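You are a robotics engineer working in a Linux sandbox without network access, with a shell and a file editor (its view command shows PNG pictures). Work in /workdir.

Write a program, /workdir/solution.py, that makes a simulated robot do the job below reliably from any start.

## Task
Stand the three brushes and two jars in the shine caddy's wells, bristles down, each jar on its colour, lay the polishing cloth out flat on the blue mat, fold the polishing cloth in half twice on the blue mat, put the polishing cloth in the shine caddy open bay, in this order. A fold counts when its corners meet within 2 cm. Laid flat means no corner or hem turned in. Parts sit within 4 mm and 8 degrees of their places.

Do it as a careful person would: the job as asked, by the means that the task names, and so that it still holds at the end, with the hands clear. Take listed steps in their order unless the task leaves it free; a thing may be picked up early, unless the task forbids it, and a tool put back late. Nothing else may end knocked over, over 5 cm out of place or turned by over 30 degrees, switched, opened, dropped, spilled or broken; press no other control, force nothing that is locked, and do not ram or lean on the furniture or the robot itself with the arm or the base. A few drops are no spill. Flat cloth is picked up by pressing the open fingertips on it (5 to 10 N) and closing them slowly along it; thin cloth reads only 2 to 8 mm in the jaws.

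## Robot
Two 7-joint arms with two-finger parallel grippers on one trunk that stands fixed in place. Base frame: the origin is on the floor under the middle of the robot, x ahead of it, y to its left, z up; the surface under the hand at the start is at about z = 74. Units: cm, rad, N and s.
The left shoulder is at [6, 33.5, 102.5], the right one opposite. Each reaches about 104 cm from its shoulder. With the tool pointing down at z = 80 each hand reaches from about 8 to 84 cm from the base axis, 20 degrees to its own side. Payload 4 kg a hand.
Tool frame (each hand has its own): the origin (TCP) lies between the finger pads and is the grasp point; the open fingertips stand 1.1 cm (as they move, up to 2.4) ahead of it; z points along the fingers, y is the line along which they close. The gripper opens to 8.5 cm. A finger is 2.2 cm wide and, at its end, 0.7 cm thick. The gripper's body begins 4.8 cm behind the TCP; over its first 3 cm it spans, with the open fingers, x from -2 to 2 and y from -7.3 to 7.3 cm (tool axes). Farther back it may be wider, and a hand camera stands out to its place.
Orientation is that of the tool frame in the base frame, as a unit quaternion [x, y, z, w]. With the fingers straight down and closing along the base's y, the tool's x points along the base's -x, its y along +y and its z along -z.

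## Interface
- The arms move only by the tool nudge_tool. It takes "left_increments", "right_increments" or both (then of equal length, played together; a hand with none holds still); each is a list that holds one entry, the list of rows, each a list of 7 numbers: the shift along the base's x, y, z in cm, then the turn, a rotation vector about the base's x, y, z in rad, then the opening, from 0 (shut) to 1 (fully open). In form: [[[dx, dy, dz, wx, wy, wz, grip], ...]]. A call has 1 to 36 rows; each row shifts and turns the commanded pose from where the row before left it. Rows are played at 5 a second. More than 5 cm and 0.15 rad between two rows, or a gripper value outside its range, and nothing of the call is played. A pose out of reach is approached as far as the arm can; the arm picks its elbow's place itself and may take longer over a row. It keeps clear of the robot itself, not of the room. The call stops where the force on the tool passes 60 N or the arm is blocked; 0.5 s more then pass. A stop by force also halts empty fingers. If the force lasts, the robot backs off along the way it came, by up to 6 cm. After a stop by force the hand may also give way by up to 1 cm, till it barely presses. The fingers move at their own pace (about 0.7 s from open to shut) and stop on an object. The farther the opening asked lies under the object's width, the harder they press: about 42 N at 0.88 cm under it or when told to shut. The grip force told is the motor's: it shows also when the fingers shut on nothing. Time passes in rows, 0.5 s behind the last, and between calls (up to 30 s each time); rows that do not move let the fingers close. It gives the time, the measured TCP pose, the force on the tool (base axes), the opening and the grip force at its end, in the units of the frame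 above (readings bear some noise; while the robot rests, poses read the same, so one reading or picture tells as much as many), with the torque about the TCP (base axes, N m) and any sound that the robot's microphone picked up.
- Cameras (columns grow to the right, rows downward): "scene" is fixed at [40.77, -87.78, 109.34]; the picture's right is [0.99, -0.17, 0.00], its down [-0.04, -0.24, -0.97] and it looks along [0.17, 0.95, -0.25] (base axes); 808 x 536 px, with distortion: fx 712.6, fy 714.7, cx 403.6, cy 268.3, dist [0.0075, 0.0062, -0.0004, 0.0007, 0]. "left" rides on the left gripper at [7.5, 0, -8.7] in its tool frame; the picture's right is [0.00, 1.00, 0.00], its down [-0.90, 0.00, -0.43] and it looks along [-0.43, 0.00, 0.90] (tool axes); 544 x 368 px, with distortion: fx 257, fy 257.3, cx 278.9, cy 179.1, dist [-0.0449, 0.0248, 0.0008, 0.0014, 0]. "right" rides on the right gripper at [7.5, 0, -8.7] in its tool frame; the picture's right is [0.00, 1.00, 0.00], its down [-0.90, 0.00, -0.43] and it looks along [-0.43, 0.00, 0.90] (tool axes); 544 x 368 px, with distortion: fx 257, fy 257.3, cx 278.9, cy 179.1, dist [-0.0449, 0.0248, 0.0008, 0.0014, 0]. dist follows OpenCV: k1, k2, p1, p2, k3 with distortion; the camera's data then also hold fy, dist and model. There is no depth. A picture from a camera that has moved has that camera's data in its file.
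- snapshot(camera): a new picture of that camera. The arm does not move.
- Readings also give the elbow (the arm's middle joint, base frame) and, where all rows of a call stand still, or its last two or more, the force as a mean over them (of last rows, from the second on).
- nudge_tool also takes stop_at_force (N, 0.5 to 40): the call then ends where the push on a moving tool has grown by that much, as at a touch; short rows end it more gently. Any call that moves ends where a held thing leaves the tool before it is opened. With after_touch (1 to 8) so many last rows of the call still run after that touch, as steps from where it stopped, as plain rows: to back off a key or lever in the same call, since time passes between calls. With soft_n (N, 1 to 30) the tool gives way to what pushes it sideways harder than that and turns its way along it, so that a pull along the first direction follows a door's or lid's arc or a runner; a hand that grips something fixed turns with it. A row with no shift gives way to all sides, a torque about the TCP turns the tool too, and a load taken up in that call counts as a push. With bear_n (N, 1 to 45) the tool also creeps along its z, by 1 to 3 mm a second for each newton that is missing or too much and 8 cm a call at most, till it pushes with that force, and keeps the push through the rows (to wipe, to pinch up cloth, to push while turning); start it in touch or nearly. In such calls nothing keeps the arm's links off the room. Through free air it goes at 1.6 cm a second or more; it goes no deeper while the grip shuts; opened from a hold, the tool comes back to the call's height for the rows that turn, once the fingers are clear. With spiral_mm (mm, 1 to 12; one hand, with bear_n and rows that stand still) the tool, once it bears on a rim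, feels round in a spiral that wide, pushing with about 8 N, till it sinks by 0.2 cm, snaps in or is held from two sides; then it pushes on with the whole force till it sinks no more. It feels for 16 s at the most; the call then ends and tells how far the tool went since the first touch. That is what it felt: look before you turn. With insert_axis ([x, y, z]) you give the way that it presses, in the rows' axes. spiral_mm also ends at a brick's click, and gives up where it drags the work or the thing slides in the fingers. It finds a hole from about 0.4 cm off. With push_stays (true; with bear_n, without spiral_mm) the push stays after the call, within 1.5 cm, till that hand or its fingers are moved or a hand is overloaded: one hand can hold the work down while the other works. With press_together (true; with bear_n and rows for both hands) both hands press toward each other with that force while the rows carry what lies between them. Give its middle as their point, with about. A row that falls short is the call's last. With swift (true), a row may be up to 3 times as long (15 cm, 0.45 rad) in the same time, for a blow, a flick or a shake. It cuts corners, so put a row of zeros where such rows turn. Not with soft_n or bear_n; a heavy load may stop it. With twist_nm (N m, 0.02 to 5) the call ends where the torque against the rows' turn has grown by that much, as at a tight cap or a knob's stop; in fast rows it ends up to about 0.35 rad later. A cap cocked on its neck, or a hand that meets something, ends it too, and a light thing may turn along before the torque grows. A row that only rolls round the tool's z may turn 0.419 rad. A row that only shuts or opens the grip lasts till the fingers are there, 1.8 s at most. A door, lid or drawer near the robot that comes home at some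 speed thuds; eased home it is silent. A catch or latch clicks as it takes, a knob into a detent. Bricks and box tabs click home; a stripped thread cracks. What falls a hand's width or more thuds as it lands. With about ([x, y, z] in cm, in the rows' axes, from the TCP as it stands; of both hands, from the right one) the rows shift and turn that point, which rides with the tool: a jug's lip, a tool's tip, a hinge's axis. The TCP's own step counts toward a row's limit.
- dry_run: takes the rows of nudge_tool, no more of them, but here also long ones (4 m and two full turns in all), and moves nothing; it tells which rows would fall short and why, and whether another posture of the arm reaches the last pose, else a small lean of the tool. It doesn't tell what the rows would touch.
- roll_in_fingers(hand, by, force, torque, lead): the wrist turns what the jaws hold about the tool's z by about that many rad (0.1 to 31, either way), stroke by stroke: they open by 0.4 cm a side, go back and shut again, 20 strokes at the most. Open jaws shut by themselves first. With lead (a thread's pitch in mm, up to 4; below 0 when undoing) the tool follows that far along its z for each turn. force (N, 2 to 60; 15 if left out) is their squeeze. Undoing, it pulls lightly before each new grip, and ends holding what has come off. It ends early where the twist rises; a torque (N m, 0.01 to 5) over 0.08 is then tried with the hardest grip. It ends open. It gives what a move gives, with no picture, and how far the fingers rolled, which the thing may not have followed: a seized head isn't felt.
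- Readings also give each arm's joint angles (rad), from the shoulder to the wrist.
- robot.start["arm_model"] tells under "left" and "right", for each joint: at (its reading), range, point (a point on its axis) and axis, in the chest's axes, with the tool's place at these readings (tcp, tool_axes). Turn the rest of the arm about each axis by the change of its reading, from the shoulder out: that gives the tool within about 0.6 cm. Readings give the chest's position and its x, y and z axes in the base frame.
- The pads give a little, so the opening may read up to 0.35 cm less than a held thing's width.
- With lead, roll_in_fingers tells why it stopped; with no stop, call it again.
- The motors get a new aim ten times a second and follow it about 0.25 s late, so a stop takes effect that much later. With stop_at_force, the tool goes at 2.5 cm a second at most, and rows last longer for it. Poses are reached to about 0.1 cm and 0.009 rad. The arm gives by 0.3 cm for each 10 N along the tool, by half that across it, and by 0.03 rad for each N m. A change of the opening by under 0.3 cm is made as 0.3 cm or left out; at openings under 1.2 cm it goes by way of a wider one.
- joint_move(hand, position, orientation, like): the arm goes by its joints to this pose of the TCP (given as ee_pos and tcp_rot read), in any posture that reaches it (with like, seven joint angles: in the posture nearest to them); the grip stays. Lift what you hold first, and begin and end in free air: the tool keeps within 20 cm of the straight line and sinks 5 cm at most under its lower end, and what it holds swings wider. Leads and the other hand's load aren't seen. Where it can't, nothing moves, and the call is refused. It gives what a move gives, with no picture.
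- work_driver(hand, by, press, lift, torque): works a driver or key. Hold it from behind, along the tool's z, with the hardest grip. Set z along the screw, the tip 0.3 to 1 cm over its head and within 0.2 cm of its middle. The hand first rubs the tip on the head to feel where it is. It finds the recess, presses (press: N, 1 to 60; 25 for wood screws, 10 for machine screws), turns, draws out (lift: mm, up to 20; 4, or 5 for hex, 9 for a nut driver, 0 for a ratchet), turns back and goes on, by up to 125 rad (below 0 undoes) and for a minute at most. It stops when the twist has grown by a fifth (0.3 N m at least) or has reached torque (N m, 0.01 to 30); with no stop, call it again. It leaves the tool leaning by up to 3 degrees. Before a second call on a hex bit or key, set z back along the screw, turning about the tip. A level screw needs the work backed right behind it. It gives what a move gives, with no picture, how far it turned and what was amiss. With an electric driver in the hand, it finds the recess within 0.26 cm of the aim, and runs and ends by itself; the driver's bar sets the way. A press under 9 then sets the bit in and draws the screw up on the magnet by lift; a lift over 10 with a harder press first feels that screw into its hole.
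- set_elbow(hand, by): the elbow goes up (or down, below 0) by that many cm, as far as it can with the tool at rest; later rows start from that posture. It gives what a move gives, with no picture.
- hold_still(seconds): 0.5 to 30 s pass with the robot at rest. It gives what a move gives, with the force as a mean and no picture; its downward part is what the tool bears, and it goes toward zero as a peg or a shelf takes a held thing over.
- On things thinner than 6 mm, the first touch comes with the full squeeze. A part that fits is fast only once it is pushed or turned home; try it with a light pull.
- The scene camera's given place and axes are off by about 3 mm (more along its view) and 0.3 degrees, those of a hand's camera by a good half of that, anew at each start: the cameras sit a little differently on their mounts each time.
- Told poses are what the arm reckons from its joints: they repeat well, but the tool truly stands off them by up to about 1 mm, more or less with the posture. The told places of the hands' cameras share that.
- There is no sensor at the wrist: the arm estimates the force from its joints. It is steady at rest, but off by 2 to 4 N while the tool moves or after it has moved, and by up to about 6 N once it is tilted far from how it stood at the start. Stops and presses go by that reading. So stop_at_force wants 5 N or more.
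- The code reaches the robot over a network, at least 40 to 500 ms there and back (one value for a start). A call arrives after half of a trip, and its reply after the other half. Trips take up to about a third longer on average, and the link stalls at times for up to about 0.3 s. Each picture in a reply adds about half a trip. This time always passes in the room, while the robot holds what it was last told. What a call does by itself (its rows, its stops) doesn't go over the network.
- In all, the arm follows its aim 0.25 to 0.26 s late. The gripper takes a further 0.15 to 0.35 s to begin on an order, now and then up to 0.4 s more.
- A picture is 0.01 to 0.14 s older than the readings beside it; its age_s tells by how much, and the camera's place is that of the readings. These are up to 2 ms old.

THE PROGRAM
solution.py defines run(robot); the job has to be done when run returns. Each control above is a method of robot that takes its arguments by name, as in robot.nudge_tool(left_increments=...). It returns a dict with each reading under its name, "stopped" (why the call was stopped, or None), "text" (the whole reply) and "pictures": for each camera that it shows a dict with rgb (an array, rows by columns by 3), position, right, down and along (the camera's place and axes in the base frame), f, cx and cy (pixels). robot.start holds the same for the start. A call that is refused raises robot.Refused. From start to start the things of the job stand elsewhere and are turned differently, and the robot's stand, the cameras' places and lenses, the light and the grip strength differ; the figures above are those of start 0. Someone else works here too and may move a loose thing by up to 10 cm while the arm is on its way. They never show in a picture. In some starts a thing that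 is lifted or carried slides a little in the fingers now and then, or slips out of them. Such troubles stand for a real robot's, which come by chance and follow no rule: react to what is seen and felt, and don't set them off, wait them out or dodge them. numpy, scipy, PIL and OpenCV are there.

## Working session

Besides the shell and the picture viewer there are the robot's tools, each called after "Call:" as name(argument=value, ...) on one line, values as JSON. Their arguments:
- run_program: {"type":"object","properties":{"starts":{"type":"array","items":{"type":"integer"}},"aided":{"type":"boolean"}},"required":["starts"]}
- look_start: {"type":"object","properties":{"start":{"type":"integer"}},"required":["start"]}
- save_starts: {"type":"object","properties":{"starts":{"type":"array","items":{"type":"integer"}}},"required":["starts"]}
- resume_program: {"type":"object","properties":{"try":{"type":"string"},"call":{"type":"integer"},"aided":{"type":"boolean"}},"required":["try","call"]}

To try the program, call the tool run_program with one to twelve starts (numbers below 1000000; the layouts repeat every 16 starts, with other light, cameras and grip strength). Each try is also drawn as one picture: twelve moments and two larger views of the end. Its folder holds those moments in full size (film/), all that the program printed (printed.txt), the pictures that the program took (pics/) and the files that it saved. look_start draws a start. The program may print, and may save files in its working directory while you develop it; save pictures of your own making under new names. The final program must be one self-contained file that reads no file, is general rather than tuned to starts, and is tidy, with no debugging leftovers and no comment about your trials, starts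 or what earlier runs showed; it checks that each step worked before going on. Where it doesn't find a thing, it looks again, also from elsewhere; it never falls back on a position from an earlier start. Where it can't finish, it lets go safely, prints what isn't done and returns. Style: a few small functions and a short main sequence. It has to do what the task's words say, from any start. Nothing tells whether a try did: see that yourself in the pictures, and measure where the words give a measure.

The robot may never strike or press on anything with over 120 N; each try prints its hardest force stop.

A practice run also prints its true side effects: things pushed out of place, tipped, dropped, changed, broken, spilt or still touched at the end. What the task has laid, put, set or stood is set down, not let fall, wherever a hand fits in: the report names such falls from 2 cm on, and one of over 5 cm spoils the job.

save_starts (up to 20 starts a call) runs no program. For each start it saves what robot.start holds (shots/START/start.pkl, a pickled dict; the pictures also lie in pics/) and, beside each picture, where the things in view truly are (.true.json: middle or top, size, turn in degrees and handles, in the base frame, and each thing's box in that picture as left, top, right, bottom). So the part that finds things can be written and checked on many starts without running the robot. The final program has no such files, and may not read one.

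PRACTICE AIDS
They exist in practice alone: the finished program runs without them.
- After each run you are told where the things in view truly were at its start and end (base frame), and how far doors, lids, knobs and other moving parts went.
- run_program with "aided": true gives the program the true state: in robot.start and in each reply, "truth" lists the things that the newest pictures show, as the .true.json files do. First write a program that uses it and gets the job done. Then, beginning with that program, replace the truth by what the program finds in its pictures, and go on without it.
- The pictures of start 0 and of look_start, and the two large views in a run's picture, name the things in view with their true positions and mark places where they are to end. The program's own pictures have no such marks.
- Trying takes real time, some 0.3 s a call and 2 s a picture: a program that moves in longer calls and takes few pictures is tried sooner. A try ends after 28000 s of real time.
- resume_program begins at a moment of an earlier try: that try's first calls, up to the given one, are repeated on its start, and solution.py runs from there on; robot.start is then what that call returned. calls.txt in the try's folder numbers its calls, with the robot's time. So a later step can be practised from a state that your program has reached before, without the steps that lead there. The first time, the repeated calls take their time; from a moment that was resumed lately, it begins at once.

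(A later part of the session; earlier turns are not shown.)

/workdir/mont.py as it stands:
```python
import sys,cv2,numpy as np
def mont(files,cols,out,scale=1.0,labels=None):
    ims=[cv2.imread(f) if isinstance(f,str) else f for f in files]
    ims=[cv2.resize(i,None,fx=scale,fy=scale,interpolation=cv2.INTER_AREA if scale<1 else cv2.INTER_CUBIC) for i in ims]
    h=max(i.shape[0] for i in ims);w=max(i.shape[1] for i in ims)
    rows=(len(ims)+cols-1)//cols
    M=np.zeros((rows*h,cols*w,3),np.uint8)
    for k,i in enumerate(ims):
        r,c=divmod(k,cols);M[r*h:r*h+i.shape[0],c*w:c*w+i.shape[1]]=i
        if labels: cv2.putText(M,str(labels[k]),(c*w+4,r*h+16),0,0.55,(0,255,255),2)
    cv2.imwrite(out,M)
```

```bash
cd /workdir; ls; cat dev/e32.py; wc -l src/*.py dev/dbg.py
```

```text
crop.py
dev
lg.sh
mk.sh
mont.py
pics
pl.sh
r.sh
runs
shots
show.py
sl.sh
solution.py
src
start0
v
EDGE = 48.7
LEANS = {'left': 48, 'right': 22}
def flat(x, ys, height, tilt, gap=None, hands=HANDS):
    return {hand: (*tips_at(np.array([x - 0.4 * (hand == 'left'), ys[hand], MAT + height]), aim(-90 * SIDE[hand], LEANS[hand], tilt * SIDE[hand])), gap) for hand in hands}
def take_by_faces(arms, ys):
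    wide = {hand: ys[hand] + 3 * SIDE[hand] for hand in HANDS}
    reach(arms, flat(EDGE + 7, wide, 16, 40, 7.5), flat(EDGE + 1, wide, 8, 70), flat(EDGE - 1.5, wide, 5, 76), flat(EDGE - 1.5, wide, -0.3, 76), flat(EDGE + 0.3, ys, -0.3, 76), step=2)
    arms.look('right'); arms.look('left')
    reach(arms, flat(EDGE + 0.3, ys, 1.3, 76), flat(EDGE - 0.1, ys, 3.0, 76), flat(EDGE - 0.2, ys, 2.5, 76, 5), flat(EDGE - 0.5, ys, 2.0, 76, 2.2), rest=2, step=1)
    reach(arms, flat(EDGE + 0.2, ys, 2.1, 76), rest=1, step=0.5)
    arms.look('right'); arms.look('left')
    reach(arms, flat(EDGE, ys, 1.3, 76, 0), rest=2)
    print('## w', arms.width('left'), arms.width('right'), arms.force('left'), arms.force('right'))
    meet(arms, 'gripped')
def slide(arms, over):
    meet(arms, 'laid')
    c = np.array(truth(arms, 'polishing cloth')[0]['own_corners'])
    shift = EDGE - over - np.sort(c[:, 0])[:2].mean()
    reach(arms, {hand: (arms.place[hand] + [shift, -0.5, 0],) for hand in HANDS}, step=1, rest=1)
    arms.move({hand: (None, None, 2.5) for hand in HANDS}, rest=1)
    reach(arms, {hand: (arms.place[hand] + [0, -1, 4],) for hand in HANDS},
          {hand: (arms.place[hand] + [-4, 12 * SIDE[hand], 12],) for hand in HANDS})

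def release(arms, ys, x, height, tilt):
    arms.move({hand: (None, None, 1.4) for hand in HANDS}, rest=1)
    reach(arms, flat(x - 3.5, ys, height + 1.5, tilt), step=1)
    reach(arms, flat(x - 1, {hand: ys[hand] + 5 * SIDE[hand] for hand in HANDS}, 14, 25))
def push(arms, hand, start, goal, yaw=0):
    turn = aim(yaw, 15)
    reach(arms, {OTHER[hand]: park(OTHER[hand], MAT_), hand: (tcp_over(start + 2 * heading(yaw), turn, 7) + 5 * UP, turn, 7)})
    touch(arms, hand, start + 2 * heading(yaw), turn, 7)
    reach(arms, {hand: (arms.place[hand] + 0.25 * UP,)}, {hand: (arms.place[hand] + at(goal - start - 2 * heading(yaw), 0.25),)}, step=1, rest=1)
    reach(arms, {hand: (arms.place[hand] + at(heading(yaw), 0.3),)}, {hand: (arms.place[hand] + at(heading(yaw), 8),)})
MAT_ = Mat([70.8, 3.0], 21.0)
def run(robot):
    arms = resume(robot)
    mat = MAT_
    arms.camera_shift = {'left': 0.08, 'right': 0.02}
    ys = {hand: fingertips(arms, hand)[1] for hand in HANDS}
    x0 = 54.5
    reach(arms, flat(51, ys, 6, 58), flat(53, ys, 20, 30), flat(46, ys, 34, 10), step=2, rest=3)
    reach(arms, flat(46, ys, 27, 10), flat(54, ys, 24, 5), flat(62, ys, 21, 5), step=1.5)
    meet(arms, 'comb')
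    reach(arms, flat(x0 + 17, ys, 15.5, 5), step=1.5, rest=1)
    meet(arms, 'half'); arms.look('left')
    c = np.array(truth(arms, 'polishing cloth')[0]['own_corners']); c = c[np.argsort(c[:, 2])]
    x0 = c[:2, 0].mean(); dy = c[:2, 1].mean() - c[2:, 1].mean()
    ys = {hand: ys[hand] + dy for hand in HANDS}
    reach(arms, flat(x0 + 15, ys, 12.5, 12), flat(x0 + 10, ys, 9.5, 30), flat(x0 + 5.5, ys, 5.5, 45), flat(x0 + 1.8, ys, 2.0, 50), step=1.2, rest=1)
    meet(arms, 'down')
    release(arms, ys, x0 + 1.8, 2, 50)
    cloth = see(arms, mat, 'f2')
    f = cloth.frame()
    far = (f[0] + f[3]) / 2 + [1.1, 0]
    push(arms, 'left', far, far + [EDGE - 2.2 - f[1, 0], 0])
    cloth = see(arms, mat, 'pushed')
    f = cloth.frame()
    ys = {'left': f[1, 1] - 1.9, 'right': f[2, 1] + 1.3}
    take_by_faces(arms, ys)
    x0 = 55
    reach(arms, flat(51, ys, 6, 58), flat(56, ys, 14, 30), flat(x0 + 17, ys, 18.5, 20), step=2, rest=4)
    meet(arms, 'hang3')
    reach(arms, flat(x0 + 17, ys, 14.5, 20), flat(x0 + 14, ys, 13, 25), flat(x0 + 6, ys, 6, 40), flat(x0 + 1.8, ys, 2.0, 45), step=1.2, rest=1)
    meet(arms, 'down3')
    release(arms, ys, x0 + 1.8, 2, 45)
    cloth = see(arms, mat, 'moved')
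  528 src/cloth.py
  159 src/fold.py
  185 src/motion.py
  227 src/parts.py
  134 src/shapes.py
   74 src/vision.py
   54 dev/dbg.py
 1361 total
```

Call:
resume_program(try="070_start11", call=125, aided=true)

```text
start 11: the program crashed; ended at 295 s after 38 calls; force stops 0; side effects: polishing cloth is still touched; picture: runs/071_start11/film.png
truly, at the start (base frame, cm): black cream jar middle [65.2, -23.6, 76.9], turned 0.0 degrees; brown cream jar middle [57.4, -23.6, 76.9], turned 0.0 degrees; dauber brush middle [71.8, -23.3, 78.7], turned -90.0 degrees; dauber brush middle [71.8, -31.3, 78.7], turned -90.0 degrees; shine brush middle [61.2, -31.3, 76.8], turned 0.0 degrees; polishing cloth middle [78.1, -6.7, 76.0], its own corners [[73.6, 1.4, 74.2], [69.3, -7.6, 74.5], [84.9, -9.7, 74.2], [84.1, 0.9, 74.3]], 24% lying open; blue mat top [70.8, 3.0, 74.1], turned -90.0 degrees; shine caddy open bay top [64.3, -27.3, 74.8], turned 0.0 degrees; navy cream jar middle [57.3, 26.3, 76.1], turned -90.0 degrees; thumb nut middle [55.8, -41.2, 74.7], turned -90.0 degrees; suede brush middle [68.3, 26.3, 76.0], turned -2.0 degrees; spacer middle [55.8, -46.8, 75.7], turned -90.0 degrees; thumb nut middle [62.0, -41.2, 74.7], turned -90.0 degrees; spacer middle [62.0, -46.8, 75.7], turned -90.0 degrees; sole brush middle [56.3, -56.5, 76.0], turned -88.0 degrees; thumb nut middle [68.2, -41.2, 74.7], turned -90.0 degrees
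truly, at the end (base frame, cm): black cream jar middle [65.2, -23.6, 76.9], turned 0.0 degrees; brown cream jar middle [57.4, -23.6, 76.9], turned 0.0 degrees; dauber brush middle [71.8, -23.3, 78.7], turned -90.0 degrees; dauber brush middle [71.8, -31.3, 78.7], turned -90.0 degrees; shine brush middle [61.2, -31.3, 76.8], turned 0.0 degrees; polishing cloth middle [56.2, 2.8, 74.6], its own corners [[49.3, 8.5, 75.1], [49.5, 9.0, 75.2], [49.4, 9.4, 75.6], [49.3, 8.8, 74.9]], 26% lying open; blue mat top [70.8, 3.0, 74.1], turned -90.0 degrees; navy cream jar middle [57.3, 26.3, 76.1], turned -90.0 degrees; suede brush middle [68.3, 26.3, 76.0], turned -2.0 degrees; shine caddy middle [71.0, -27.3, 75.4], turned 0.0 degrees; lace box middle [81.0, 26.3, 75.3], turned 2.0 degrees; thumb nut middle [68.2, -41.2, 74.7], turned -90.0 degrees
truly, parts that move: brown carton right top flap turns from 90 (shut) to 0 (open) degrees: -0 at the start, -0 to -0 on the way, -0 at the end; brown carton right bottom flap turns from 90 (shut) to 0 (open) degrees: -0 at the start, -0 to -0 on the way, -0 at the end; brown carton back bottom flap turns from 90 (shut) to 0 (open) degrees: 0 at the start, 0 to 0 on the way, 0 at the end; brown carton right wall turns from 90 (shut) to 0 (open) degrees: 2 at the start, 2 to 2 on the way, 2 at the end; brown carton back wall turns from 90 (shut) to 0 (open) degrees: 178 at the start, 178 to 178 on the way, 178 at the end
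Traceback (most recent call last):
  File "solution.py", line 1420, in run
    take_by_faces(arms, ys)
    ~~~~~~~~~~~~~^^^^^^^^^^
  File "solution.py", line 1373, in take_by_faces
    reach(arms, flat(EDGE, ys, 1.3, 76, 0), rest=2)
    ~~~~~^^^^^^^^^^^^^^^^^^^^^^^^^^^^^^^^^^^^^^^^^^
  File "solution.py", line 768, in reach
    raise Failed("the cloth slipped out of the fingers")
<run_path>.Failed: the cloth slipped out of the fingers
```

```bash
cd /workdir; ./r.sh 30; python3 dev/pm.py 071 -16 16 4 200 150 500; cat dev/dbg.py; cat dev/pm.py; cat r.sh mk.sh
```

```text
runs/071_start11
## meet comb 21=0.2 30=0.5 [[47.6, 9.5, 68.5], [61.5, 7.7, 96.7], [61.6, 7.7, 96.5], [47.9, 9.1, 68.5]] open 0.24
## meet half 21=0.3 30=0.3 [[48.8, 8.9, 75.1], [71.0, 7.7, 91.2], [71.2, 7.7, 91.0], [48.8, 8.7, 74.9]] open 0.36
## meet down 10=2.0 20=2.1 21=0.2 30=0.2 31=2.2 32=2.3 [[48.8, 8.9, 75.0], [49.1, 8.8, 77.0], [49.3, 8.8, 77.0], [48.8, 8.8, 74.8]] open 0.26
## untwist left [-1.025, 0.469, -0.778, 1.944, 2.381, -0.951, -0.579]
## untwist right [0.138, 0.087, 0.082, 2.033, 2.519, -0.658, -1.114]
## look {} [[48.7, 8.9, 74.8], [49.0, 9.3, 74.8], [49.4, 9.5, 74.9], [48.8, 8.9, 74.5]] open 0.26 edges [0.5 0.5 0.9 0.3]
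## STEP f2
## meet f2 10=0.5 20=0.9 21=0.5 30=0.3 31=0.5 32=0.9 [[48.7, 8.9, 74.8], [49.0, 9.3, 74.8], [49.4, 9.5, 74.9], [48.8, 8.9, 74.5]] open 0.26
## box f2 [57.  3.] [16.4 13.1 16.1 12.8] [0.3 0.4 0.2 0.2] [13.3 16.4] 212
## look {} [[48.4, 8.8, 74.8], [48.6, 9.2, 74.8], [48.9, 9.4, 74.9], [48.5, 8.8, 74.5]] open 0.25 edges [0.4 0.4 0.8 0.3]
## STEP pushed
## meet pushed 10=0.4 20=0.8 21=0.4 30=0.3 31=0.5 32=0.8 [[48.4, 8.8, 74.8], [48.6, 9.2, 74.8], [48.9, 9.4, 74.9], [48.5, 8.8, 74.5]] open 0.25
## box pushed [56.7  3. ] [15.7 13.2 16.1 12.9] [0.3 0.3 0.3 0.3] [13.4 16.1] 209
   !! [right hand out of reach: row 19 (row 19: joint 4 at its end (1 is at the shoulder); sh]

# ---- debugging
import time, pickle
_log = open('log.txt', 'w')
def print(*a):
    _log.write(' '.join(map(str, a)) + '\n'); _log.flush()
np.set_printoptions(precision=2, suppress=True, legacy='1.25')
class Spy:
    def __init__(s, robot):
        s.r = robot; s.n = 0; s.Refused = robot.Refused; s.start = robot.start; s.truth = robot.start.get('truth', []); s.t0 = time.time()
        if 'left_ee_pos' not in s.start: s.start = robot.hold_still(seconds=0.5)
    def __getattr__(s, name):
        def call(**kw):
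            L = getattr(s.r, name)(**kw); s.n += 1
            s.truth = L.get('truth', [])
            if name == 'snapshot':
                print(f"[{s.n}] snap {kw['camera']}")
            elif 'time_s' in L:
                hs = [h for h in ('left', 'right') if h + '_increments' in kw]
                print(f"[{s.n}] t={L['time_s']}/{time.time()-s.t0:.0f}{' STOP' if L['stopped'] else ''}", *[f"{h[0]} p={L[h+'_ee_pos']} a={angles(Rotation.from_quat(L[h+'_tcp_rot'])).round().astype(int).tolist()} f={L[h+'_ft_force']} gap={L[h+'_finger_gap']} e={np.round(L[h+'_elbow']).astype(int).tolist()} q={np.round(L[h+'_joint angles'],1).tolist()}" for h in hs])
                extra = [l[:120] for l in L['text'].split('\n') if not l.startswith(('time_s', 'left_', 'right_', 'chest', 'left joints', 'right joints')) and 'as much as was asked' not in l and 'stops so far' not in l]
                if extra: print('   !!', extra)
            return L
        return call
def truth(arms, name):
    return [t for t in arms.robot.truth if t['name'] == name]
def mark(arms, text, snap=True):
    if snap and 'truth' in arms.robot.r.start: arms.look('scene')
    t = truth(arms, 'polishing cloth')
    if not t: return print('##', text)
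    c = np.array(t[0]['own_corners'])
    tips = {h: arms.tcp(h) + 1.6 * arms.turn[h].apply(UP) for h in HANDS if arms.gap[h] == 0}
    near = {h[0]: (int(np.argmin(np.linalg.norm(c - p, axis=1))), round(float(np.min(np.linalg.norm(c - p, axis=1))), 1)) for h, p in tips.items()}
    print('##', text, near, c.tolist(), 'open', t[0]['lies_open'], 'top', t[0]['top_z'], 'edges', np.linalg.norm(c - np.roll(c, -1, 0), axis=1).round(1))
def resume(robot):
    arms = Arms(Spy(robot))
    for h in HANDS: arms.gap[h] = 0 if arms.width(h) < 1 else min(OPEN, arms.width(h))
    return arms
def meet(arms, text, snap=True):
    if 'truth' not in arms.robot.r.start: return
    if snap: arms.look('scene')
    t = truth(arms, 'polishing cloth')
    if not t: return print('## meet', text, 'unseen')
    c = np.array(t[0]['own_corners'])
    print('## meet', text, *[f'{i}{j}={np.linalg.norm(c[i] - c[j]):.1f}' for i in range(4) for j in range(i) if np.linalg.norm(c[i] - c[j]) < 8], c.tolist(), 'open', t[0]['lies_open'])
def true_pose(arms, pose, caddy=0):
    names = ('shine caddy',) if caddy else ('black cream jar', 'brown cream jar', 'dauber brush', 'shine brush')
    ts = [t for t in arms.robot.truth if t['name'] in names]
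    if not ts: return ''
    t = min(ts, key=lambda t: np.linalg.norm(pose[:2] - t['centre'][:2]))
    return f"err {pose[:3] - [*t['centre'][:2], t['foot_top_z'][0]]} yaw {wrap(pose[3] - t['yaw'], 90):.1f} tilt {t['tilt']}"
def see(arms, mat, name):
    cloth = look_at_cloth(arms, mat); mark(arms, 'look'); print('## STEP', name); meet(arms, name, False); show_box(cloth, name)
    return cloth
"""python3 dev/pm.py RUNDIR first count cols [x0 y0 w]: montage of a run's pictures; scene pictures cropped."""
import sys,glob,cv2,os
sys.path[:0]=['.','dev']
from mont import *
R=glob.glob('runs/'+sys.argv[1]+'*')[0]
fs=sorted([f for f in glob.glob(R+'/pics/*.png') if '000_' not in f],key=lambda x:int(os.path.basename(x).split('_')[0]))
a,n,cols=map(int,sys.argv[2:5]); x0,y0,w=map(int,sys.argv[5:8]) if len(sys.argv)>5 else (330,230,300)
fs=fs[a:][:n]
ims=[]
for f in fs:
    im=cv2.imread(f)
    if 'scene' in f: im=im[y0:y0+w*368//544,x0:x0+w]
    ims.append(cv2.resize(im,(480,325),interpolation=cv2.INTER_CUBIC))
mont(ims,cols,'v/a.png',1.0,[os.path.basename(f) for f in fs])
#!/bin/bash
cd /workdir; R=$(ls -d runs/* | tail -1); echo $R; grep -v '^\[.*snap' $R/log.txt | grep -e '^##' -e '!!' ${2:+-e "$2"} | grep -v "as far as the arm can: row 1'" | sed -E 's/^## meet (\[[^]]*\]).*/   meet \1/; s/ top [0-9.]+//; s/, approached as far as the arm can//' | tr -d "'" | cut -c1-200 | tail -${1:-30}
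#!/bin/bash
cd /workdir; cat src/motion.py src/vision.py src/shapes.py src/parts.py src/cloth.py $(ls src/fold.py 2>/dev/null) dev/dbg.py "$@" > solution.py; python3 -c "import solution" ; rm -f log.txt; date
```

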